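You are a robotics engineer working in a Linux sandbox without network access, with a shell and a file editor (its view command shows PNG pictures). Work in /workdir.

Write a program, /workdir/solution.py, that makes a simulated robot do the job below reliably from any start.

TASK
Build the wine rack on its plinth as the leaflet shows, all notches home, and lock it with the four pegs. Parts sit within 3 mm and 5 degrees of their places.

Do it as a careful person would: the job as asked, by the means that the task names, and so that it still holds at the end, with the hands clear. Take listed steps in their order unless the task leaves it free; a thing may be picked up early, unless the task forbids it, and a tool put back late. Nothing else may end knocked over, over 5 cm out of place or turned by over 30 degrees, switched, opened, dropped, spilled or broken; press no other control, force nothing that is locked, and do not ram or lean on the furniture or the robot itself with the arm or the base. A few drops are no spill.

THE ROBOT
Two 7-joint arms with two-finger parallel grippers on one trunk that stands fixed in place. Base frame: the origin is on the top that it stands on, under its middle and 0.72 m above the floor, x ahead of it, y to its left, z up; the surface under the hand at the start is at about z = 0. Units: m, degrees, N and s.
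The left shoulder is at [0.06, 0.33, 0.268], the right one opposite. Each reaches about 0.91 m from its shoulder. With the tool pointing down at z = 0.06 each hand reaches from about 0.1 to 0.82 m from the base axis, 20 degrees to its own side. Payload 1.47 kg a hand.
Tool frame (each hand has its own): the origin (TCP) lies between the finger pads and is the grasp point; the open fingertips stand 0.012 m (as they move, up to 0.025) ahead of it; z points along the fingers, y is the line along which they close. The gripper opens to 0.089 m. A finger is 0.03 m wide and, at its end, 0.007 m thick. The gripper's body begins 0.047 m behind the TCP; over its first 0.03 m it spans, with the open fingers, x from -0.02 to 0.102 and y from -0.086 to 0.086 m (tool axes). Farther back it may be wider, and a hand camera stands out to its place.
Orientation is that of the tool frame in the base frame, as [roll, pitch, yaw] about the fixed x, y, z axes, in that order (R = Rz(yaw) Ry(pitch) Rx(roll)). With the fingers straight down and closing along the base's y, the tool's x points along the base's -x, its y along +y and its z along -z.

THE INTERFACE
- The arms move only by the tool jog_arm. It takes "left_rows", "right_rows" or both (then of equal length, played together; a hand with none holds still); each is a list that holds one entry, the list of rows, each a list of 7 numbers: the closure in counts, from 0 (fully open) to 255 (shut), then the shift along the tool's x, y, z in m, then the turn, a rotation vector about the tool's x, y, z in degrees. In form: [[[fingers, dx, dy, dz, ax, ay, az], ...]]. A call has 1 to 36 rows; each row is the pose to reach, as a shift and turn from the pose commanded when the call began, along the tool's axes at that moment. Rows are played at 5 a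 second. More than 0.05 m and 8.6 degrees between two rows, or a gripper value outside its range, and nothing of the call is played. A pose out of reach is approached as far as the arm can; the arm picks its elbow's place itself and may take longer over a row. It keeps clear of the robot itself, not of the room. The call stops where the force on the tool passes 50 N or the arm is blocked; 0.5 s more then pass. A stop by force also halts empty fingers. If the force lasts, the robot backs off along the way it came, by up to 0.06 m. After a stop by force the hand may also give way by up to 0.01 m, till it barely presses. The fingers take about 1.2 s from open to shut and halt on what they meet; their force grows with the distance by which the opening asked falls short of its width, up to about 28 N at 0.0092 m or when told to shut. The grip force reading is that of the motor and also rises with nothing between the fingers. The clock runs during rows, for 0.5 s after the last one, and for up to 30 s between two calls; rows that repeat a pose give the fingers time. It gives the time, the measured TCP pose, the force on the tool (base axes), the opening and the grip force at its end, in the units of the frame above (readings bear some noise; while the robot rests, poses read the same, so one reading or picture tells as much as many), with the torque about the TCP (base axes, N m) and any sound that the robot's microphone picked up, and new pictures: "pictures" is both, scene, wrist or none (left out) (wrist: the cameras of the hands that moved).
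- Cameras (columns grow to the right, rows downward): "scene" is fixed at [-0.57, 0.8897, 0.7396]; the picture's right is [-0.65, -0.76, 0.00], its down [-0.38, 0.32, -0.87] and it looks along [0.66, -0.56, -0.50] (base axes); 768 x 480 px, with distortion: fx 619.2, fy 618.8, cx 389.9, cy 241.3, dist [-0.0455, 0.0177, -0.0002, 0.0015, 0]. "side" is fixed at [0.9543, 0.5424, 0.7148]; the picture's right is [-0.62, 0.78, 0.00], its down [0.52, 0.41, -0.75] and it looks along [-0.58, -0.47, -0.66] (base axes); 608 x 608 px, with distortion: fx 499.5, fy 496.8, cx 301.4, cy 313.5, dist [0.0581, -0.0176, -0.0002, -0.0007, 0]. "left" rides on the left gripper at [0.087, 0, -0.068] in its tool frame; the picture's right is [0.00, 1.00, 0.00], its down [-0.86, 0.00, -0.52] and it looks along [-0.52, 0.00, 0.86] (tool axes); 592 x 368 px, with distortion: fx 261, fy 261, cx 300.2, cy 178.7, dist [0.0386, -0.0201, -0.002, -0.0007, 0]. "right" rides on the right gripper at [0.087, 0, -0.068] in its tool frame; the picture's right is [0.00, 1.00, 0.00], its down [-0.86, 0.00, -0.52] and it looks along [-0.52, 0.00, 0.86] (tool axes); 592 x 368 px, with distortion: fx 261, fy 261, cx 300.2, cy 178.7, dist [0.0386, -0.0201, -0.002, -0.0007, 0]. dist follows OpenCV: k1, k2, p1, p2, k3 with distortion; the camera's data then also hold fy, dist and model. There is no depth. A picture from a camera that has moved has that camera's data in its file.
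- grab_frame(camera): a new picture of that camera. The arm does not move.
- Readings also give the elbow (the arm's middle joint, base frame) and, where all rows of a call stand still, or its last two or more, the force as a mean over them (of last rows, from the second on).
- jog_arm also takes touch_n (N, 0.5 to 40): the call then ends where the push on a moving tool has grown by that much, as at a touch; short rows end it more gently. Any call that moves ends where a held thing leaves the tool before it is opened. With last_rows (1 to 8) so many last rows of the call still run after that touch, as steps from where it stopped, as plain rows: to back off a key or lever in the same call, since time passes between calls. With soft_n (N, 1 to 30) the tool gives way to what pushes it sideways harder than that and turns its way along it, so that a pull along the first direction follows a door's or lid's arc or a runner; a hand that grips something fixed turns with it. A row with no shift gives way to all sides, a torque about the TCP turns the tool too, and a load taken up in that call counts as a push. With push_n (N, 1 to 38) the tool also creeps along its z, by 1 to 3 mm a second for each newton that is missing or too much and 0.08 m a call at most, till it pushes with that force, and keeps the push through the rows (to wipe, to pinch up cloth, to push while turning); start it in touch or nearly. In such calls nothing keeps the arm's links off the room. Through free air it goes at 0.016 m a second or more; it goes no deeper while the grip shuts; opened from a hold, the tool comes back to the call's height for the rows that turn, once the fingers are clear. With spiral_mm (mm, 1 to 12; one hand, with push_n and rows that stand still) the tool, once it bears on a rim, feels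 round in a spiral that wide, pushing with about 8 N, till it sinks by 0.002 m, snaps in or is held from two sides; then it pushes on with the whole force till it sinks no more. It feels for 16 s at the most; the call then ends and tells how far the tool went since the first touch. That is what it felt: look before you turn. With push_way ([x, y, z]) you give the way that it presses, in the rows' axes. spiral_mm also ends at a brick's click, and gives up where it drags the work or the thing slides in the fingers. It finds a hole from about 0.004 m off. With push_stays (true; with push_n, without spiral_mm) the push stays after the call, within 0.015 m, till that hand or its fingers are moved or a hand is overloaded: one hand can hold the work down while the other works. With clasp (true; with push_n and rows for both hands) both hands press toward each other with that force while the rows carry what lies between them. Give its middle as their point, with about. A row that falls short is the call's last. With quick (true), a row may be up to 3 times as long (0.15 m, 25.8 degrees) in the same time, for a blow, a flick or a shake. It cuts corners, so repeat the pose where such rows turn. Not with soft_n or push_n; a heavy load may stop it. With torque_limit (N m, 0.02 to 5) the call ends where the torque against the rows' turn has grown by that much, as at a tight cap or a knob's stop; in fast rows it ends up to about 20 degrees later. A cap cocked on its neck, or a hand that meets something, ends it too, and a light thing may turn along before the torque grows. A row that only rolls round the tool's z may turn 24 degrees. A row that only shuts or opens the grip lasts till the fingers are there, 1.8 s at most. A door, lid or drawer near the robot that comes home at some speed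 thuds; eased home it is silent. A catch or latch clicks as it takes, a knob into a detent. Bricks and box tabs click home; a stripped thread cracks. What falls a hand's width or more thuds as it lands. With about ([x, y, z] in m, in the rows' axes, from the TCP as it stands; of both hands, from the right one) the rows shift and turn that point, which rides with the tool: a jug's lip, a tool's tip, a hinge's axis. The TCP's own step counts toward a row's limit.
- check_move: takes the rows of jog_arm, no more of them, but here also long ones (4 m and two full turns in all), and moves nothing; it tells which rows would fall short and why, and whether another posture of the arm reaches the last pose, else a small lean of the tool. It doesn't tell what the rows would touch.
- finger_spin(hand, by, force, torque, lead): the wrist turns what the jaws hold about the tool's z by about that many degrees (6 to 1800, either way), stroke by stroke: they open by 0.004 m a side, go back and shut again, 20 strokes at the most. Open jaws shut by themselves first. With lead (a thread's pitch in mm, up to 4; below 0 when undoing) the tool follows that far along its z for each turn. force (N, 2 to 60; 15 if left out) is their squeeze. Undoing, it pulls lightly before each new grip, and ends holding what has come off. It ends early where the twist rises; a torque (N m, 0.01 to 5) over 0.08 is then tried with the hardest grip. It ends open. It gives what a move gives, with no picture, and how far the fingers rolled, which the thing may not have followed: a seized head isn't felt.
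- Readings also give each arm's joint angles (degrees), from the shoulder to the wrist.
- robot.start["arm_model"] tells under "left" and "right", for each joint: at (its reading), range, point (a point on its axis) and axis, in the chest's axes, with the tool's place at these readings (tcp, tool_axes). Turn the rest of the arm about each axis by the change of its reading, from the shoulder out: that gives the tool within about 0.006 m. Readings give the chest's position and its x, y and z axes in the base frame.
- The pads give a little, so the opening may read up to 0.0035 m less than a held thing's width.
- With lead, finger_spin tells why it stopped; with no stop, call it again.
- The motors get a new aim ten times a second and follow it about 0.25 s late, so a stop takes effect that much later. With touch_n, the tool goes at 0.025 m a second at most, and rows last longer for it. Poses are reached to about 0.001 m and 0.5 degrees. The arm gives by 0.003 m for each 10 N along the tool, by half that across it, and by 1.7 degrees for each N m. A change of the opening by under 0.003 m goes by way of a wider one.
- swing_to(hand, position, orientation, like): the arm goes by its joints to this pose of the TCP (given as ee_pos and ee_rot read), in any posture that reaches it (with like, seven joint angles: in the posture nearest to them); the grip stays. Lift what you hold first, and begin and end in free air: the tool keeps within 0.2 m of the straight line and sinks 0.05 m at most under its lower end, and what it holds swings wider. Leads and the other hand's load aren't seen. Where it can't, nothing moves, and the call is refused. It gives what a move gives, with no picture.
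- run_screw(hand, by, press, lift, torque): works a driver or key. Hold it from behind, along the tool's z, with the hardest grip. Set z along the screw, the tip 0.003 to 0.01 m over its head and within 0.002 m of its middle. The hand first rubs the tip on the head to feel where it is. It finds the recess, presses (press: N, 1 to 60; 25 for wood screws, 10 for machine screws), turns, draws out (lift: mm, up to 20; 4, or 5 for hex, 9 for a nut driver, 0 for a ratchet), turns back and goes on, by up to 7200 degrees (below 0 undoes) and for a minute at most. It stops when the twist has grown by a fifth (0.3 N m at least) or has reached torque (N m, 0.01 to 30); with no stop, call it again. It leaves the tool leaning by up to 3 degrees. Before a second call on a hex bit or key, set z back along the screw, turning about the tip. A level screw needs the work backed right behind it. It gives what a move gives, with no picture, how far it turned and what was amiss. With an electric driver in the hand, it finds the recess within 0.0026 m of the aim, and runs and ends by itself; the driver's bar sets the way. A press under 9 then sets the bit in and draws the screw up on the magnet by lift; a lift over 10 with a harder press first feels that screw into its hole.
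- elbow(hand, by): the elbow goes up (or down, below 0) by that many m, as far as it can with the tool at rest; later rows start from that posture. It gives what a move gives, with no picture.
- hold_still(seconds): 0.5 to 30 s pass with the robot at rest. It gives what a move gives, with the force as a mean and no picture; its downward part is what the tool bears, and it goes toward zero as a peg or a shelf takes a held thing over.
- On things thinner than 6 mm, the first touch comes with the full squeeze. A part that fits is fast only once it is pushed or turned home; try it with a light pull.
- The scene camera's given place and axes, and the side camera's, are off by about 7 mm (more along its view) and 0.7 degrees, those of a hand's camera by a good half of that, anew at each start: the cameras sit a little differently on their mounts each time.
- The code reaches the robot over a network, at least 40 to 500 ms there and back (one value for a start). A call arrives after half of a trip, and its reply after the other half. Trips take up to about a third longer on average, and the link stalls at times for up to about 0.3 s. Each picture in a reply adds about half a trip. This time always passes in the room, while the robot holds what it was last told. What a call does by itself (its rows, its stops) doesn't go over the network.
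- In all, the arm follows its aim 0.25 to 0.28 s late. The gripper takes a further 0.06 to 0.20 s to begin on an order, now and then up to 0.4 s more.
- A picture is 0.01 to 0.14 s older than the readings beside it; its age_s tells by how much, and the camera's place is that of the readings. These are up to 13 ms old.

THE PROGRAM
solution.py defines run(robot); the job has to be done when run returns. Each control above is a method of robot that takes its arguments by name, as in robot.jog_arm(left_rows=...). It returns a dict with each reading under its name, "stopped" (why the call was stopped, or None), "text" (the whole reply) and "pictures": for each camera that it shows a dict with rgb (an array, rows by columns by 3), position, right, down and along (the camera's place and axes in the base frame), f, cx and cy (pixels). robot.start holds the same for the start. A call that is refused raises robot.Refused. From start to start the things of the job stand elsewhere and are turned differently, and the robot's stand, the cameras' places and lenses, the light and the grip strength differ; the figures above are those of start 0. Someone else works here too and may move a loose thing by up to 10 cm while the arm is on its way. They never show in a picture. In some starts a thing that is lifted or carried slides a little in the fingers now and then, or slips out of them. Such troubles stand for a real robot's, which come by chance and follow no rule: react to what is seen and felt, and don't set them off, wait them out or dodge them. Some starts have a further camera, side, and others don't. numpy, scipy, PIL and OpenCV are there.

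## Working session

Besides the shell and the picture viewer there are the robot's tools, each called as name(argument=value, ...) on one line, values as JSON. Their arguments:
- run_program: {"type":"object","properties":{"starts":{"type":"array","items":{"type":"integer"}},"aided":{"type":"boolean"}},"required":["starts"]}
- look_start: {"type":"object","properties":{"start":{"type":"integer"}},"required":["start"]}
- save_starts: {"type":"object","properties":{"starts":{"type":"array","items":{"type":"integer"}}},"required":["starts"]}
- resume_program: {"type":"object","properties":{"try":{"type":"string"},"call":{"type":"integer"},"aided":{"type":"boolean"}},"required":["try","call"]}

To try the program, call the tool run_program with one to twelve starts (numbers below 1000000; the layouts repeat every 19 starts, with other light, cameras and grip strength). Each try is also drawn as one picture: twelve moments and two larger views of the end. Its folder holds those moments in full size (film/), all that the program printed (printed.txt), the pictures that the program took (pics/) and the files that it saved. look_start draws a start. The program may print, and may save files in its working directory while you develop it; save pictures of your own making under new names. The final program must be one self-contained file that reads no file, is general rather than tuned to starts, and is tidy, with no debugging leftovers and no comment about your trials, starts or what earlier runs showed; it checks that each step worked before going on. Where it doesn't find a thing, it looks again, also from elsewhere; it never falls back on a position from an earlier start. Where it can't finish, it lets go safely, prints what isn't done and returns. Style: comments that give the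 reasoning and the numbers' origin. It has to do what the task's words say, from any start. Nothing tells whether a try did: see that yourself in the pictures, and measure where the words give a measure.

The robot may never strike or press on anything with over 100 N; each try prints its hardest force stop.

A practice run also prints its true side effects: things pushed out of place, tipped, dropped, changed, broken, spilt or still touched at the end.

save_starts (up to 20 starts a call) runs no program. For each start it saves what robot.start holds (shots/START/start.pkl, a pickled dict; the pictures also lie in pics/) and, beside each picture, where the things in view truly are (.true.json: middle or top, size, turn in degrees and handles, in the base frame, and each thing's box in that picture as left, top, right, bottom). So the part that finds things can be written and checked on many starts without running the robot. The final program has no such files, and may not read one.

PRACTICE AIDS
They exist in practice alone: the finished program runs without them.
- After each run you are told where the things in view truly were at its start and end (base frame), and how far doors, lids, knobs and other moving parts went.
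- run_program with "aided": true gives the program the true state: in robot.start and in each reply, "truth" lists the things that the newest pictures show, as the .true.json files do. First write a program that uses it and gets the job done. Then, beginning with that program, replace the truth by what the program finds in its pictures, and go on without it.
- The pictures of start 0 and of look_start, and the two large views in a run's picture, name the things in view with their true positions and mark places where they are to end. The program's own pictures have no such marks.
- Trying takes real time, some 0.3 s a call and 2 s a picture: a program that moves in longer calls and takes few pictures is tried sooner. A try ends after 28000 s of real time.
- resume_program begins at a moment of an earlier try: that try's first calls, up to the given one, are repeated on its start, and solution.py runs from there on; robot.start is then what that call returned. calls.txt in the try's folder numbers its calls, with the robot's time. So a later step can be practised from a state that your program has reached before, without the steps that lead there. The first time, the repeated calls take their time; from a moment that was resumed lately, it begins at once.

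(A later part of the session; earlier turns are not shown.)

run_program(starts=[119,120,121,122,123,124,125,126,127,128,129,130])

```text
start 119: the program ran to its end; ended at 1074 s after 691 calls; force stops 0; side effects: none; picture: runs/046_start119/film.png
truly, at the start (base frame, m): rack plinth middle [0.363, 0.14, 0.011], turned -90.0 degrees; notched runner middle [0.566, -0.305, 0.015], turned -177.0 degrees; notched runner middle [0.258, -0.165, 0.021], turned -90.0 degrees; scalloped rail middle [0.224, 0.54, 0.028], turned -90.0 degrees; scalloped rail middle [0.266, 0.54, 0.028], turned -90.0 degrees; side panel middle [0.469, -0.087, 0.059], turned 0.0 degrees; side panel middle [0.469, -0.139, 0.059], turned 0.0 degrees; scalloped rail middle [0.308, 0.54, 0.028], turned -90.0 degrees; scalloped rail middle [0.35, 0.54, 0.028], turned -90.0 degrees; side panel middle [0.469, -0.191, 0.059], turned 0.0 degrees; side panel middle [0.469, -0.243, 0.059], turned 0.0 degrees; scalloped rail middle [0.392, 0.54, 0.028], turned -90.0 degrees; scalloped rail middle [0.434, 0.54, 0.028], turned -90.0 degrees; dark top bar middle [0.3, -0.165, 0.023], turned -90.0 degrees; dark top bar middle [0.123, -0.085, 0.017], turned 96.0 degrees; locking peg middle [0.015, 0.443, 0.007], turned 50.0 degrees
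truly, at the end (base frame, m): rack plinth middle [0.363, 0.14, 0.011], turned -90.0 degrees; notched runner middle [0.364, 0.288, 0.028], turned 180.0 degrees; notched runner middle [0.361, -0.008, 0.028], turned 0.0 degrees; scalloped rail middle [0.297, 0.141, 0.26], turned 89.0 degrees; scalloped rail middle [0.427, 0.139, 0.26], turned 89.0 degrees; side panel middle [0.361, -0.009, 0.098], turned 0.0 degrees; side panel middle [0.364, 0.287, 0.098], turned -1.0 degrees; scalloped rail middle [0.297, 0.14, 0.152], turned 89.0 degrees; scalloped rail middle [0.427, 0.139, 0.152], turned -91.0 degrees; side panel middle [0.363, 0.287, 0.206], turned -1.0 degrees; side panel middle [0.36, -0.008, 0.206], turned 179.0 degrees; scalloped rail middle [0.428, 0.139, 0.044], turned -91.0 degrees; scalloped rail middle [0.298, 0.14, 0.044], turned 89.0 degrees; dark top bar middle [0.361, -0.008, 0.278], turned -1.0 degrees; dark top bar middle [0.364, 0.287, 0.278], turned 179.0 degrees; locking peg middle [0.426, -0.009, 0.282], turned 134.0 degrees
Setback: the peg at (0.064, 0.214, 0.011) is not where it was
The rack is built and pegged.

start 120: the program ran to its end; ended at 1047 s after 650 calls; force stops 0; side effects: none; picture: runs/046_start120/film.png
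truly, at the start (base frame, m): rack plinth middle [0.536, 0.134, 0.011], turned -175.0 degrees; notched runner middle [0.867, 0.416, 0.018], turned -36.0 degrees; notched runner middle [0.717, 0.607, 0.015], turned 6.0 degrees; scalloped rail middle [0.776, -0.24, 0.028], turned 90.0 degrees; scalloped rail middle [0.734, -0.24, 0.028], turned 90.0 degrees; side panel middle [0.531, 0.387, 0.059], turned 180.0 degrees; side panel middle [0.531, 0.439, 0.059], turned 180.0 degrees; scalloped rail middle [0.692, -0.24, 0.028], turned 90.0 degrees; scalloped rail middle [0.65, -0.24, 0.028], turned 90.0 degrees; side panel middle [0.531, 0.491, 0.059], turned 180.0 degrees; side panel middle [0.531, 0.543, 0.059], turned 180.0 degrees; scalloped rail middle [0.608, -0.24, 0.028], turned 90.0 degrees; scalloped rail middle [0.566, -0.24, 0.028], turned 90.0 degrees; dark top bar middle [0.7, 0.465, 0.023], turned 90.0 degrees; dark top bar middle [0.528, 0.316, 0.017], turned 8.0 degrees; locking peg middle [0.754, 0.267, 0.007], turned -163.0 degrees
truly, at the end (base frame, m): rack plinth middle [0.536, 0.134, 0.011], turned -175.0 degrees; notched runner middle [0.684, 0.147, 0.028], turned -85.0 degrees; notched runner middle [0.389, 0.121, 0.028], turned -85.0 degrees; scalloped rail middle [0.542, 0.07, 0.26], turned 5.0 degrees; scalloped rail middle [0.53, 0.199, 0.26], turned -175.0 degrees; side panel middle [0.684, 0.148, 0.098], turned 95.0 degrees; side panel middle [0.683, 0.148, 0.206], turned -85.0 degrees; scalloped rail middle [0.542, 0.07, 0.152], turned 5.0 degrees; scalloped rail middle [0.53, 0.199, 0.152], turned -175.0 degrees; side panel middle [0.389, 0.121, 0.206], turned -85.0 degrees; side panel middle [0.389, 0.121, 0.098], turned -85.0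 degrees; scalloped rail middle [0.542, 0.069, 0.044], turned 5.0 degrees; scalloped rail middle [0.531, 0.199, 0.044], turned -175.0 degrees; dark top bar middle [0.389, 0.122, 0.278], turned -85.0 degrees; dark top bar middle [0.684, 0.147, 0.278], turned 95.0 degrees; locking peg middle [0.677, 0.212, 0.282], turned 140.0 degrees
The rack is built and pegged.

start 121: the program ran to its end; ended at 1133 s after 735 calls; force stops 0; side effects: none; picture: runs/046_start121/film.png
truly, at the start (base frame, m): rack plinth middle [0.51, 0.142, 0.011], turned 92.0 degrees; notched runner middle [0.73, 0.455, 0.02], turned -177.0 degrees; notched runner middle [0.824, 0.255, 0.015], turned 121.0 degrees; scalloped rail middle [0.676, -0.24, 0.028], turned 90.0 degrees; scalloped rail middle [0.634, -0.24, 0.028], turned 90.0 degrees; side panel middle [0.431, 0.387, 0.059], turned 180.0 degrees; side panel middle [0.431, 0.439, 0.059], turned 180.0 degrees; scalloped rail middle [0.592, -0.24, 0.028], turned 90.0 degrees; scalloped rail middle [0.55, -0.24, 0.028], turned 90.0 degrees; side panel middle [0.431, 0.491, 0.059], turned 180.0 degrees; side panel middle [0.431, 0.543, 0.059], turned 180.0 degrees; scalloped rail middle [0.508, -0.24, 0.028], turned 90.0 degrees; scalloped rail middle [0.466, -0.24, 0.028], turned 90.0 degrees; dark top bar middle [0.6, 0.465, 0.023], turned 90.0 degrees; dark top bar middle [0.649, 0.633, 0.017], turned 177.0 degrees; locking peg middle [0.802, -0.203, 0.007], turned -134.0 degrees
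truly, at the end (base frame, m): rack plinth middle [0.51, 0.142, 0.011], turned 92.0 degrees; notched runner middle [0.504, 0.289, 0.028], turned -178.0 degrees; notched runner middle [0.515, -0.007, 0.028], turned 2.0 degrees; scalloped rail middle [0.575, 0.143, 0.152], turned -88.0 degrees; scalloped rail middle [0.575, 0.143, 0.26], turned -88.0 degrees; side panel middle [0.505, 0.289, 0.098], turned -178.0 degrees; side panel middle [0.505, 0.288, 0.206], turned -178.0 degrees; scalloped rail middle [0.445, 0.138, 0.26], turned -88.0 degrees; scalloped rail middle [0.445, 0.138, 0.152], turned -88.0 degrees; side panel middle [0.516, -0.008, 0.206], turned -178.0 degrees; side panel middle [0.515, -0.007, 0.098], turned -178.0 degrees; scalloped rail middle [0.575, 0.143, 0.044], turned -88.0 degrees; scalloped rail middle [0.445, 0.139, 0.044], turned 92.0 degrees; dark top bar middle [0.504, 0.289, 0.278], turned 2.0 degrees; dark top bar middle [0.516, -0.007, 0.278], turned -178.0 degrees; locking peg middle [0.451, -0.01, 0.282], turned 46.0 degrees
Stopped: the rack's top may still be to the side of its place
The rack is built and pegged.

start 122: the program ran to its end; ended at 1346 s after 826 calls; force stops 0; side effects: none; picture: runs/046_start122/film.png
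truly, at the start (base frame, m): rack plinth middle [0.544, 0.135, 0.011], turned 92.0 degrees; notched runner middle [0.842, 0.315, 0.015], turned 101.0 degrees; notched runner middle [0.741, 0.463, 0.015], turned 80.0 degrees; scalloped rail middle [0.814, -0.218, 0.022], turned 53.0 degrees; scalloped rail middle [0.634, -0.24, 0.028], turned 90.0 degrees; side panel middle [0.431, 0.387, 0.059], turned 180.0 degrees; side panel middle [0.431, 0.439, 0.059], turned 180.0 degrees; scalloped rail middle [0.592, -0.24, 0.028], turned 90.0 degrees; scalloped rail middle [0.55, -0.24, 0.028], turned 90.0 degrees; side panel middle [0.431, 0.491, 0.059], turned 180.0 degrees; side panel middle [0.431, 0.543, 0.059], turned 180.0 degrees; scalloped rail middle [0.508, -0.24, 0.028], turned 90.0 degrees; scalloped rail middle [0.466, -0.24, 0.028], turned 90.0 degrees; dark top bar middle [0.6, 0.465, 0.023], turned 90.0 degrees; dark top bar middle [0.376, 0.676, 0.017], turned 160.0 degrees; locking peg middle [0.787, 0.102, 0.007], turned -17.0 degrees
truly, at the end (base frame, m): rack plinth middle [0.544, 0.135, 0.011], turned 92.0 degrees; notched runner middle [0.55, -0.013, 0.028], turned 2.0 degrees; notched runner middle [0.539, 0.283, 0.028], turned -178.0 degrees; scalloped rail middle [0.61, 0.137, 0.26], turned 92.0 degrees; scalloped rail middle [0.61, 0.137, 0.044], turned -88.0 degrees; side panel middle [0.54, 0.282, 0.098], turned -178.0 degrees; side panel middle [0.551, -0.014, 0.206], turned -178.0 degrees; scalloped rail middle [0.48, 0.132, 0.26], turned 92.0 degrees; scalloped rail middle [0.481, 0.132, 0.152], turned -88.0 degrees; side panel middle [0.54, 0.282, 0.206], turned -178.0 degrees; side panel middle [0.551, -0.013, 0.098], turned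 -178.0 degrees; scalloped rail middle [0.61, 0.137, 0.152], turned 92.0 degrees; scalloped rail middle [0.48, 0.132, 0.044], turned 92.0 degrees; dark top bar middle [0.54, 0.282, 0.278], turned 2.0 degrees; dark top bar middle [0.55, -0.013, 0.278], turned 2.0 degrees; locking peg middle [0.475, 0.28, 0.282], turned -74.0 degrees
Setback: the rail at (0.508, -0.240, 0.096) slipped out of the left hand
Stopped: the rack's top may still be to the side of its place
The rack is built and pegged.

start 123: the program ran to its end; ended at 1202 s after 702 calls; force stops 0; side effects: none; picture: runs/046_start123/film.png
truly, at the start (base frame, m): rack plinth middle [0.321, 0.161, 0.011], turned -95.0 degrees; notched runner middle [0.642, 0.527, 0.02], turned -90.0 degrees; notched runner middle [0.577, 0.171, 0.015], turned 11.0 degrees; scalloped rail middle [0.676, -0.24, 0.028], turned 90.0 degrees; scalloped rail middle [0.819, -0.152, 0.022], turned 112.0 degrees; side panel middle [0.431, 0.387, 0.059], turned 180.0 degrees; side panel middle [0.431, 0.439, 0.059], turned 180.0 degrees; scalloped rail middle [0.592, -0.24, 0.028], turned 90.0 degrees; scalloped rail middle [0.55, -0.24, 0.028], turned 90.0 degrees; side panel middle [0.431, 0.491, 0.059], turned 180.0 degrees; side panel middle [0.431, 0.543, 0.059], turned 180.0 degrees; scalloped rail middle [0.413, -0.303, 0.022], turned -89.0 degrees; scalloped rail middle [0.466, -0.24, 0.028], turned 90.0 degrees; dark top bar middle [0.817, 0.308, 0.017], turned -77.0 degrees; dark top bar middle [0.557, 0.531, 0.022], turned 92.0 degrees; locking peg middle [0.659, 0.296, 0.007], turned -22.0 degrees
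truly, at the end (base frame, m): rack plinth middle [0.32, 0.161, 0.011], turned -95.0 degrees; notched runner middle [0.307, 0.014, 0.028], turned 175.0 degrees; notched runner middle [0.334, 0.309, 0.028], turned -5.0 degrees; scalloped rail middle [0.385, 0.155, 0.152], turned 85.0 degrees; scalloped rail middle [0.384, 0.155, 0.26], turned 85.0 degrees; side panel middle [0.333, 0.308, 0.206], turned 175.0 degrees; side panel middle [0.306, 0.013, 0.206], turned 175.0 degrees; scalloped rail middle [0.255, 0.167, 0.044], turned 85.0 degrees; scalloped rail middle [0.255, 0.166, 0.152], turned 85.0 degrees; side panel middle [0.334, 0.308, 0.098], turned 175.0 degrees; side panel middle [0.307, 0.013, 0.098], turned 175.0 degrees; scalloped rail middle [0.255, 0.167, 0.26], turned -95.0 degrees; scalloped rail middle [0.385, 0.155, 0.044], turned -95.0 degrees; dark top bar middle [0.305, 0.014, 0.278], turned -5.0 degrees; dark top bar middle [0.333, 0.308, 0.278], turned 175.0 degrees; locking peg middle [0.397, 0.302, 0.282], turned -49.0 degrees
Setback: no free way for the right arm
The rack is built and pegged.

start 124: the program ran to its end; ended at 1341 s after 678 calls; force stops 0; side effects: none; picture: runs/046_start124/film.png
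truly, at the start (base frame, m): rack plinth middle [0.534, -0.142, 0.011], turned 177.0 degrees; notched runner middle [0.171, -0.263, 0.015], turned -1.0 degrees; notched runner middle [0.258, -0.465, 0.021], turned -90.0 degrees; scalloped rail middle [0.224, 0.24, 0.028], turned -90.0 degrees; scalloped rail middle [0.266, 0.24, 0.028], turned -90.0 degrees; side panel middle [0.469, -0.387, 0.059], turned 0.0 degrees; side panel middle [0.469, -0.439, 0.059], turned 0.0 degrees; scalloped rail middle [0.308, 0.24, 0.028], turned -90.0 degrees; scalloped rail middle [0.35, 0.24, 0.028], turned -90.0 degrees; side panel middle [0.469, -0.491, 0.059], turned 0.0 degrees; side panel middle [0.469, -0.543, 0.059], turned 0.0 degrees; scalloped rail middle [0.392, 0.24, 0.028], turned -90.0 degrees; scalloped rail middle [0.434, 0.24, 0.028], turned -90.0 degrees; dark top bar middle [0.3, -0.465, 0.023], turned -90.0 degrees; dark top bar middle [0.342, -0.465, 0.023], turned -90.0 degrees; locking peg middle [0.153, 0.208, 0.007], turned -34.0 degrees
truly, at the end (base frame, m): rack plinth middle [0.534, -0.142, 0.011], turned 177.0 degrees; notched runner middle [0.682, -0.151, 0.028], turned -93.0 degrees; notched runner middle [0.386, -0.133, 0.028], turned 87.0 degrees; scalloped rail middle [0.529, -0.207, 0.26], turned 177.0 degrees; scalloped rail middle [0.53, -0.207, 0.152], turned 177.0 degrees; side panel middle [0.386, -0.133, 0.098], turned 87.0 degrees; side panel middle [0.385, -0.133, 0.206], turned -93.0 degrees; scalloped rail middle [0.537, -0.077, 0.152], turned 177.0 degrees; scalloped rail middle [0.538, -0.077, 0.044], turned 176.0 degrees; side panel middle [0.681, -0.15, 0.206], turned 87.0 degrees; side panel middle [0.681, -0.151,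 0.098], turned 87.0 degrees; scalloped rail middle [0.53, -0.207, 0.044], turned -4.0 degrees; scalloped rail middle [0.537, -0.077, 0.26], turned -3.0 degrees; dark top bar middle [0.681, -0.15, 0.278], turned -94.0 degrees; dark top bar middle [0.386, -0.134, 0.278], turned 87.0 degrees; locking peg middle [0.677, -0.214, 0.282], turned 41.0 degrees
The rack is built and pegged.

start 125: the program ran to its end; ended at 1153 s after 734 calls; force stops 0; side effects: none; picture: runs/046_start125/film.png
truly, at the start (base frame, m): rack plinth middle [0.427, 0.157, 0.011], turned 6.0 degrees; notched runner middle [0.684, 0.465, 0.021], turned 90.0 degrees; notched runner middle [0.642, 0.465, 0.021], turned 90.0 degrees; scalloped rail middle [0.676, -0.24, 0.028], turned 90.0 degrees; scalloped rail middle [0.634, -0.24, 0.028], turned 90.0 degrees; side panel middle [0.431, 0.387, 0.059], turned 180.0 degrees; side panel middle [0.431, 0.439, 0.059], turned 180.0 degrees; scalloped rail middle [0.854, -0.196, 0.022], turned -84.0 degrees; scalloped rail middle [0.55, -0.24, 0.028], turned 90.0 degrees; side panel middle [0.431, 0.491, 0.059], turned 180.0 degrees; side panel middle [0.431, 0.543, 0.059], turned 180.0 degrees; scalloped rail middle [0.413, -0.303, 0.022], turned 96.0 degrees; scalloped rail middle [0.466, -0.24, 0.028], turned 90.0 degrees; dark top bar middle [0.776, 0.265, 0.017], turned 84.0 degrees; dark top bar middle [0.422, 0.645, 0.017], turned 138.0 degrees; locking peg middle [0.715, 0.122, 0.007], turned 17.0 degrees
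truly, at the end (base frame, m): rack plinth middle [0.427, 0.157, 0.011], turned 6.0 degrees; notched runner middle [0.574, 0.173, 0.028], turned 96.0 degrees; notched runner middle [0.28, 0.141, 0.028], turned 96.0 degrees; scalloped rail middle [0.42, 0.222, 0.152], turned -174.0 degrees; scalloped rail middle [0.435, 0.093, 0.26], turned 6.0 degrees; side panel middle [0.575, 0.174, 0.206], turned 96.0 degrees; side panel middle [0.28, 0.142, 0.098], turned 96.0 degrees; scalloped rail middle [0.421, 0.222, 0.26], turned 6.0 degrees; scalloped rail middle [0.435, 0.093, 0.152], turned 6.0 degrees; side panel middle [0.28, 0.142, 0.206], turned -84.0 degrees; side panel middle [0.575, 0.173, 0.098], turned -84.0 degrees; scalloped rail middle [0.42, 0.222, 0.044], turned 6.0 degrees; scalloped rail middle [0.434, 0.093, 0.044], turned -174.0 degrees; dark top bar middle [0.28, 0.142, 0.278], turned 96.0 degrees; dark top bar middle [0.575, 0.173, 0.278], turned 96.0 degrees; locking peg middle [0.287, 0.078, 0.282], turned -99.0 degrees
Setback: the runner at (0.685, 0.465, 0.065) slipped out of the left hand
Setback: the side panel at (0.430, 0.387, 0.111) slipped out of the left hand
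The rack is built and pegged.

start 126: the program ran to its end; ended at 1085 s after 702 calls; force stops 0; side effects: none; picture: runs/046_start126/film.png
truly, at the start (base frame, m): rack plinth middle [0.542, 0.134, 0.011], turned 88.0 degrees; notched runner middle [0.684, 0.465, 0.021], turned 90.0 degrees; notched runner middle [0.539, 0.622, 0.015], turned 24.0 degrees; scalloped rail middle [0.676, -0.24, 0.028], turned 90.0 degrees; scalloped rail middle [0.634, -0.24, 0.028], turned 90.0 degrees; side panel middle [0.431, 0.387, 0.059], turned 180.0 degrees; side panel middle [0.431, 0.439, 0.059], turned 180.0 degrees; scalloped rail middle [0.807, -0.045, 0.022], turned -84.0 degrees; scalloped rail middle [0.55, -0.24, 0.028], turned 90.0 degrees; side panel middle [0.431, 0.491, 0.059], turned 180.0 degrees; side panel middle [0.431, 0.543, 0.059], turned 180.0 degrees; scalloped rail middle [0.508, -0.24, 0.028], turned 90.0 degrees; scalloped rail middle [0.466, -0.24, 0.028], turned 90.0 degrees; dark top bar middle [0.6, 0.465, 0.023], turned 90.0 degrees; dark top bar middle [0.774, 0.488, 0.017], turned -76.0 degrees; locking peg middle [0.708, 0.166, 0.025], turned 73.0 degrees
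truly, at the end (base frame, m): rack plinth middle [0.542, 0.134, 0.011], turned 88.0 degrees; notched runner middle [0.547, 0.282, 0.028], turned 178.0 degrees; notched runner middle [0.536, -0.013, 0.028], turned -2.0 degrees; scalloped rail middle [0.475, 0.137, 0.26], turned 88.0 degrees; scalloped rail middle [0.606, 0.132, 0.152], turned -92.0 degrees; side panel middle [0.535, -0.013, 0.098], turned 178.0 degrees; side panel middle [0.546, 0.282, 0.206], turned 178.0 degrees; scalloped rail middle [0.605, 0.131, 0.26], turned -92.0 degrees; scalloped rail middle [0.476, 0.137, 0.152], turned -92.0 degrees; side panel middle [0.535, -0.014, 0.206], turned 178.0 degrees; side panel middle [0.546, 0.282, 0.098], turned 178.0 degrees; scalloped rail middle [0.476, 0.137, 0.044], turned -92.0 degrees; scalloped rail middle [0.606, 0.132, 0.044], turned 88.0 degrees; dark top bar middle [0.546, 0.282, 0.278], turned 178.0 degrees; dark top bar middle [0.535, -0.014, 0.278], turned -2.0 degrees; locking peg middle [0.6, -0.016, 0.282], turned -17.0 degrees
Setback: the rail at (0.284, 0.191, 0.022) is not where it was put
The rack is built and pegged.

start 127: the program ran to its end; ended at 1739 s after 1040 calls; force stops 0; side effects: none; picture: runs/046_start127/film.png
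truly, at the start (base frame, m): rack plinth middle [0.399, 0.133, 0.011], turned -89.0 degrees; notched runner middle [0.216, -0.165, 0.021], turned -90.0 degrees; notched runner middle [0.127, -0.154, 0.015], turned 118.0 degrees; scalloped rail middle [0.224, 0.54, 0.028], turned -90.0 degrees; scalloped rail middle [0.068, 0.603, 0.022], turned -102.0 degrees; side panel middle [0.469, -0.087, 0.059], turned 0.0 degrees; side panel middle [0.469, -0.139, 0.059], turned 0.0 degrees; scalloped rail middle [0.308, 0.54, 0.028], turned -90.0 degrees; scalloped rail middle [0.35, 0.54, 0.028], turned -90.0 degrees; side panel middle [0.469, -0.191, 0.059], turned 0.0 degrees; side panel middle [0.469, -0.243, 0.059], turned 0.0 degrees; scalloped rail middle [0.392, 0.54, 0.028], turned -90.0 degrees; scalloped rail middle [0.486, 0.512, 0.022], turned 93.0 degrees; dark top bar middle [0.3, -0.165, 0.023], turned -90.0 degrees; dark top bar middle [0.354, -0.337, 0.017], turned 179.0 degrees; locking peg middle [0.11, -0.02, 0.007], turned 121.0 degrees
truly, at the end (base frame, m): rack plinth middle [0.399, 0.133, 0.011], turned -89.0 degrees; notched runner middle [0.398, 0.281, 0.028], turned 1.0 degrees; notched runner middle [0.402, -0.015, 0.028], turned -179.0 degrees; scalloped rail middle [0.336, 0.132, 0.26], turned 91.0 degrees; scalloped rail middle [0.466, 0.133, 0.26], turned -89.0 degrees; side panel middle [0.399, 0.281, 0.206], turned -179.0 degrees; side panel middle [0.403, -0.015, 0.206], turned 1.0 degrees; scalloped rail middle [0.336, 0.132, 0.152], turned 91.0 degrees; scalloped rail middle [0.466, 0.134, 0.152], turned -89.0 degrees; side panel middle [0.399, 0.281, 0.098], turned 1.0 degrees; side panel middle [0.402, -0.015, 0.098], turned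 -179.0 degrees; scalloped rail middle [0.335, 0.132, 0.044], turned 91.0 degrees; scalloped rail middle [0.465, 0.134, 0.044], turned 91.0 degrees; dark top bar middle [0.403, -0.016, 0.278], turned 1.0 degrees; dark top bar middle [0.399, 0.28, 0.278], turned -179.0 degrees; locking peg middle [0.467, -0.015, 0.282], turned 18.0 degrees
Setback: the peg at (0.338, -0.017, 0.281) is not home
Setback: not found: peg
Setback: no way to bring a peg to its place
Setback: not found: peg
Setback: no way to bring a peg to its place
Stopped: not found: peg
Not built in: 1 x peg

start 128: the program ran to its end; ended at 1039 s after 660 calls; force stops 0; side effects: none; picture: runs/046_start128/film.png
truly, at the start (base frame, m): rack plinth middle [0.404, 0.146, 0.011], turned 25.0 degrees; notched runner middle [0.684, 0.465, 0.021], turned 90.0 degrees; notched runner middle [0.642, 0.465, 0.021], turned 90.0 degrees; scalloped rail middle [0.676, -0.24, 0.028], turned 90.0 degrees; scalloped rail middle [0.634, -0.24, 0.028], turned 90.0 degrees; side panel middle [0.431, 0.387, 0.059], turned 180.0 degrees; side panel middle [0.431, 0.439, 0.059], turned 180.0 degrees; scalloped rail middle [0.592, -0.24, 0.028], turned 90.0 degrees; scalloped rail middle [0.415, -0.228, 0.022], turned -94.0 degrees; side panel middle [0.431, 0.491, 0.059], turned 180.0 degrees; side panel middle [0.431, 0.543, 0.059], turned 180.0 degrees; scalloped rail middle [0.508, -0.24, 0.028], turned 90.0 degrees; scalloped rail middle [0.466, -0.24, 0.028], turned 90.0 degrees; dark top bar middle [0.8, 0.375, 0.017], turned -149.0 degrees; dark top bar middle [0.823, 0.214, 0.017], turned 164.0 degrees; locking peg middle [0.675, 0.022, 0.007], turned -29.0 degrees
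truly, at the end (base frame, m): rack plinth middle [0.404, 0.146, 0.011], turned 25.0 degrees; notched runner middle [0.27, 0.085, 0.028], turned -65.0 degrees; notched runner middle [0.539, 0.208, 0.028], turned -65.0 degrees; scalloped rail middle [0.432, 0.087, 0.152], turned 25.0 degrees; scalloped rail middle [0.432, 0.088, 0.26], turned 25.0 degrees; side panel middle [0.539, 0.208, 0.098], turned 115.0 degrees; side panel middle [0.27, 0.085, 0.206], turned 115.0 degrees; scalloped rail middle [0.377, 0.206, 0.26], turned -155.0 degrees; scalloped rail middle [0.432, 0.088, 0.044], turned 25.0 degrees; side panel middle [0.539, 0.208, 0.206], turned 115.0 degrees; side panel middle [0.27, 0.084, 0.098], turned 115.0 degrees; scalloped rail middle [0.377, 0.205, 0.152], turned 25.0 degrees; scalloped rail middle [0.377, 0.206, 0.044], turned 25.0 degrees; dark top bar middle [0.271, 0.085, 0.278], turned 115.0 degrees; dark top bar middle [0.539, 0.209, 0.278], turned -65.0 degrees; locking peg middle [0.298, 0.025, 0.282], turned -110.0 degrees
Setback: the runner at (0.642, 0.465, 0.078) slipped out of the left hand
The rack is built and pegged.

start 129: the program ran to its end; ended at 1049 s after 637 calls; force stops 0; side effects: none; picture: runs/046_start129/film.png
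truly, at the start (base frame, m): rack plinth middle [0.508, -0.204, 0.011], turned -1.0 degrees; notched runner middle [0.058, -0.193, 0.015], turned 166.0 degrees; notched runner middle [0.324, -0.631, 0.015], turned -9.0 degrees; scalloped rail middle [0.224, 0.24, 0.028], turned -90.0 degrees; scalloped rail middle [0.266, 0.24, 0.028], turned -90.0 degrees; side panel middle [0.469, -0.387, 0.059], turned 0.0 degrees; side panel middle [0.469, -0.439, 0.059], turned 0.0 degrees; scalloped rail middle [0.308, 0.24, 0.028], turned -90.0 degrees; scalloped rail middle [0.35, 0.24, 0.028], turned -90.0 degrees; side panel middle [0.469, -0.491, 0.059], turned 0.0 degrees; side panel middle [0.469, -0.543, 0.059], turned 0.0 degrees; scalloped rail middle [0.392, 0.24, 0.028], turned -90.0 degrees; scalloped rail middle [0.475, 0.094, 0.022], turned -90.0 degrees; dark top bar middle [0.3, -0.465, 0.023], turned -90.0 degrees; dark top bar middle [0.281, -0.146, 0.017], turned -75.0 degrees; locking peg middle [0.132, -0.122, 0.007], turned -152.0 degrees
truly, at the end (base frame, m): rack plinth middle [0.508, -0.204, 0.011], turned -1.0 degrees; notched runner middle [0.655, -0.206, 0.028], turned -91.0 degrees; notched runner middle [0.36, -0.201, 0.028], turned -91.0 degrees; scalloped rail middle [0.505, -0.267, 0.26], turned 179.0 degrees; scalloped rail middle [0.508, -0.138, 0.152], turned 179.0 degrees; side panel middle [0.359, -0.2, 0.098], turned 89.0 degrees; side panel middle [0.359, -0.199, 0.206], turned -91.0 degrees; scalloped rail middle [0.505, -0.268, 0.152], turned 179.0 degrees; scalloped rail middle [0.506, -0.268, 0.044], turned 179.0 degrees; side panel middle [0.655, -0.206, 0.206], turned -91.0 degrees; side panel middle [0.655, -0.206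, 0.098], turned -91.0 degrees; scalloped rail middle [0.508, -0.138, 0.044], turned -1.0 degrees; scalloped rail middle [0.508, -0.137, 0.26], turned 179.0 degrees; dark top bar middle [0.358, -0.199, 0.278], turned 89.0 degrees; dark top bar middle [0.654, -0.205, 0.278], turned 89.0 degrees; locking peg middle [0.359, -0.134, 0.282], turned -46.0 degrees
Setback: the right arm did not get to its posture: None
The rack is built and pegged.

start 130: the program ran to its end; ended at 1558 s after 834 calls; force stops 0; side effects: none; picture: runs/046_start130/film.png
truly, at the start (base frame, m): rack plinth middle [0.536, 0.15, 0.011], turned 90.0 degrees; notched runner middle [0.761, 0.445, 0.019], turned -4.0 degrees; notched runner middle [0.711, 0.491, 0.02], turned 9.0 degrees; scalloped rail middle [0.676, -0.24, 0.028], turned 90.0 degrees; scalloped rail middle [0.634, -0.24, 0.028], turned 90.0 degrees; side panel middle [0.431, 0.387, 0.059], turned 180.0 degrees; side panel middle [0.431, 0.439, 0.059], turned 180.0 degrees; scalloped rail middle [0.592, -0.24, 0.028], turned 90.0 degrees; scalloped rail middle [0.55, -0.24, 0.028], turned 90.0 degrees; side panel middle [0.431, 0.491, 0.059], turned 180.0 degrees; side panel middle [0.431, 0.543, 0.059], turned 180.0 degrees; scalloped rail middle [0.508, -0.24, 0.028], turned 90.0 degrees; scalloped rail middle [0.801, -0.281, 0.022], turned -114.0 degrees; dark top bar middle [0.6, 0.465, 0.023], turned 90.0 degrees; dark top bar middle [0.804, 0.234, 0.017], turned -87.0 degrees; locking peg middle [0.851, 0.037, 0.007], turned -114.0 degrees
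truly, at the end (base frame, m): rack plinth middle [0.536, 0.15, 0.011], turned 90.0 degrees; notched runner middle [0.536, 0.001, 0.028], turned 0.0 degrees; notched runner middle [0.536, 0.297, 0.028], turned 0.0 degrees; scalloped rail middle [0.471, 0.149, 0.26], turned -90.0 degrees; scalloped rail middle [0.6, 0.149, 0.152], turned 90.0 degrees; side panel middle [0.535, 0.001, 0.098], turned 180.0 degrees; side panel middle [0.536, 0.001, 0.206], turned 180.0 degrees; scalloped rail middle [0.47, 0.149, 0.152], turned 90.0 degrees; scalloped rail middle [0.47, 0.149, 0.044], turned -90.0 degrees; side panel middle [0.536, 0.297, 0.206], turned -180.0 degrees; side panel middle [0.536, 0.297, 0.098], turned 180.0 degrees; scalloped rail middle [0.6, 0.149, 0.044], turned 90.0 degrees; scalloped rail middle [0.601, 0.149, 0.26], turned -90.0 degrees; dark top bar middle [0.537, 0.001, 0.278], turned 0.0 degrees; dark top bar middle [0.536, 0.297, 0.278], turned 0.0 degrees; locking peg middle [0.601, 0.297, 0.282], turned 173.0 degrees
Setback: the fingers did not get to the runner at (0.760, 0.445, 0.018): None
Stopped: the rack's top may still be to the side of its place
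The rack is built and pegged.
```

```bash
cd /workdir && ls runs | tail -30 && wc -l src/*
```

```text
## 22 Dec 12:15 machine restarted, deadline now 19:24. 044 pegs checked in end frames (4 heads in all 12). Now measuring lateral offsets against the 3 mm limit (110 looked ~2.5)
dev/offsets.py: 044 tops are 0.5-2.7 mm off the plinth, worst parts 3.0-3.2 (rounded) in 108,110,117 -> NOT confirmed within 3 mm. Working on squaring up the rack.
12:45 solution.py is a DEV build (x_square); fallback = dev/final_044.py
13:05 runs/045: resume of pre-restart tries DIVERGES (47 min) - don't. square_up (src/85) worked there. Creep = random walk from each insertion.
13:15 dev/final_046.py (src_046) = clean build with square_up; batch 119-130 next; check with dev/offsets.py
039_start99
040_start99
041_start99
042_start99
043_start99
044_start107
044_start108
044_start109
044_start110
044_start111
044_start112
044_start113
044_start114
044_start115
044_start116
044_start117
044_start118
045_start97
046_start119
046_start120
046_start121
046_start122
046_start123
046_start124
046_start125
046_start126
046_start127
046_start128
046_start129
046_start130
   106 src/10_math.py
    92 src/20_kin.py
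   240 src/30_shapes.py
   428 src/40_motion.py
   342 src/50_sight.py
   210 src/55_find.py
   267 src/60_watch.py
   183 src/65_search.py
   407 src/70_plan.py
   290 src/80_work.py
   246 src/85_build.py
    12 src/90_run.py
  2823 total
```

```bash
cd /workdir && ls runs/046_start127 runs/046_start127/film && cat runs/046_start127/printed.txt && ls runs/046_start127/pics | tail -40
```

```text
runs/046_start127:
calls.txt
film
film.png
pics
printed.txt
solution.py

runs/046_start127/film:
00_0s.png
01_48s.png
02_104s.png
03_170s.png
04_266s.png
05_409s.png
06_634s.png
07_782s.png
08_965s.png
09_1191s.png
10_1469s.png
11_1739s.png
Setback: the peg at (0.338, -0.017, 0.281) is not home
Setback: not found: peg
Setback: no way to bring a peg to its place
Setback: not found: peg
Setback: no way to bring a peg to its place
Stopped: not found: peg
Not built in: 1 x peg
922_left.json
922_left.png
925_left.json
925_left.png
930_left.json
930_left.png
932_left.json
932_left.png
937_right.json
937_right.png
941_right.json
941_right.png
944_right.json
944_right.png
948_right.json
948_right.png
952_right.json
952_right.png
956_right.json
956_right.png
961_left.json
961_left.png
965_left.json
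965_left.png
970_left.json
970_left.png
974_left.json
974_left.png
977_left.json
977_left.png
980_left.json
980_left.png
985_left.json
985_left.png
988_left.json
988_left.png
991_left.json
991_left.png
997_right.json
997_right.png
```

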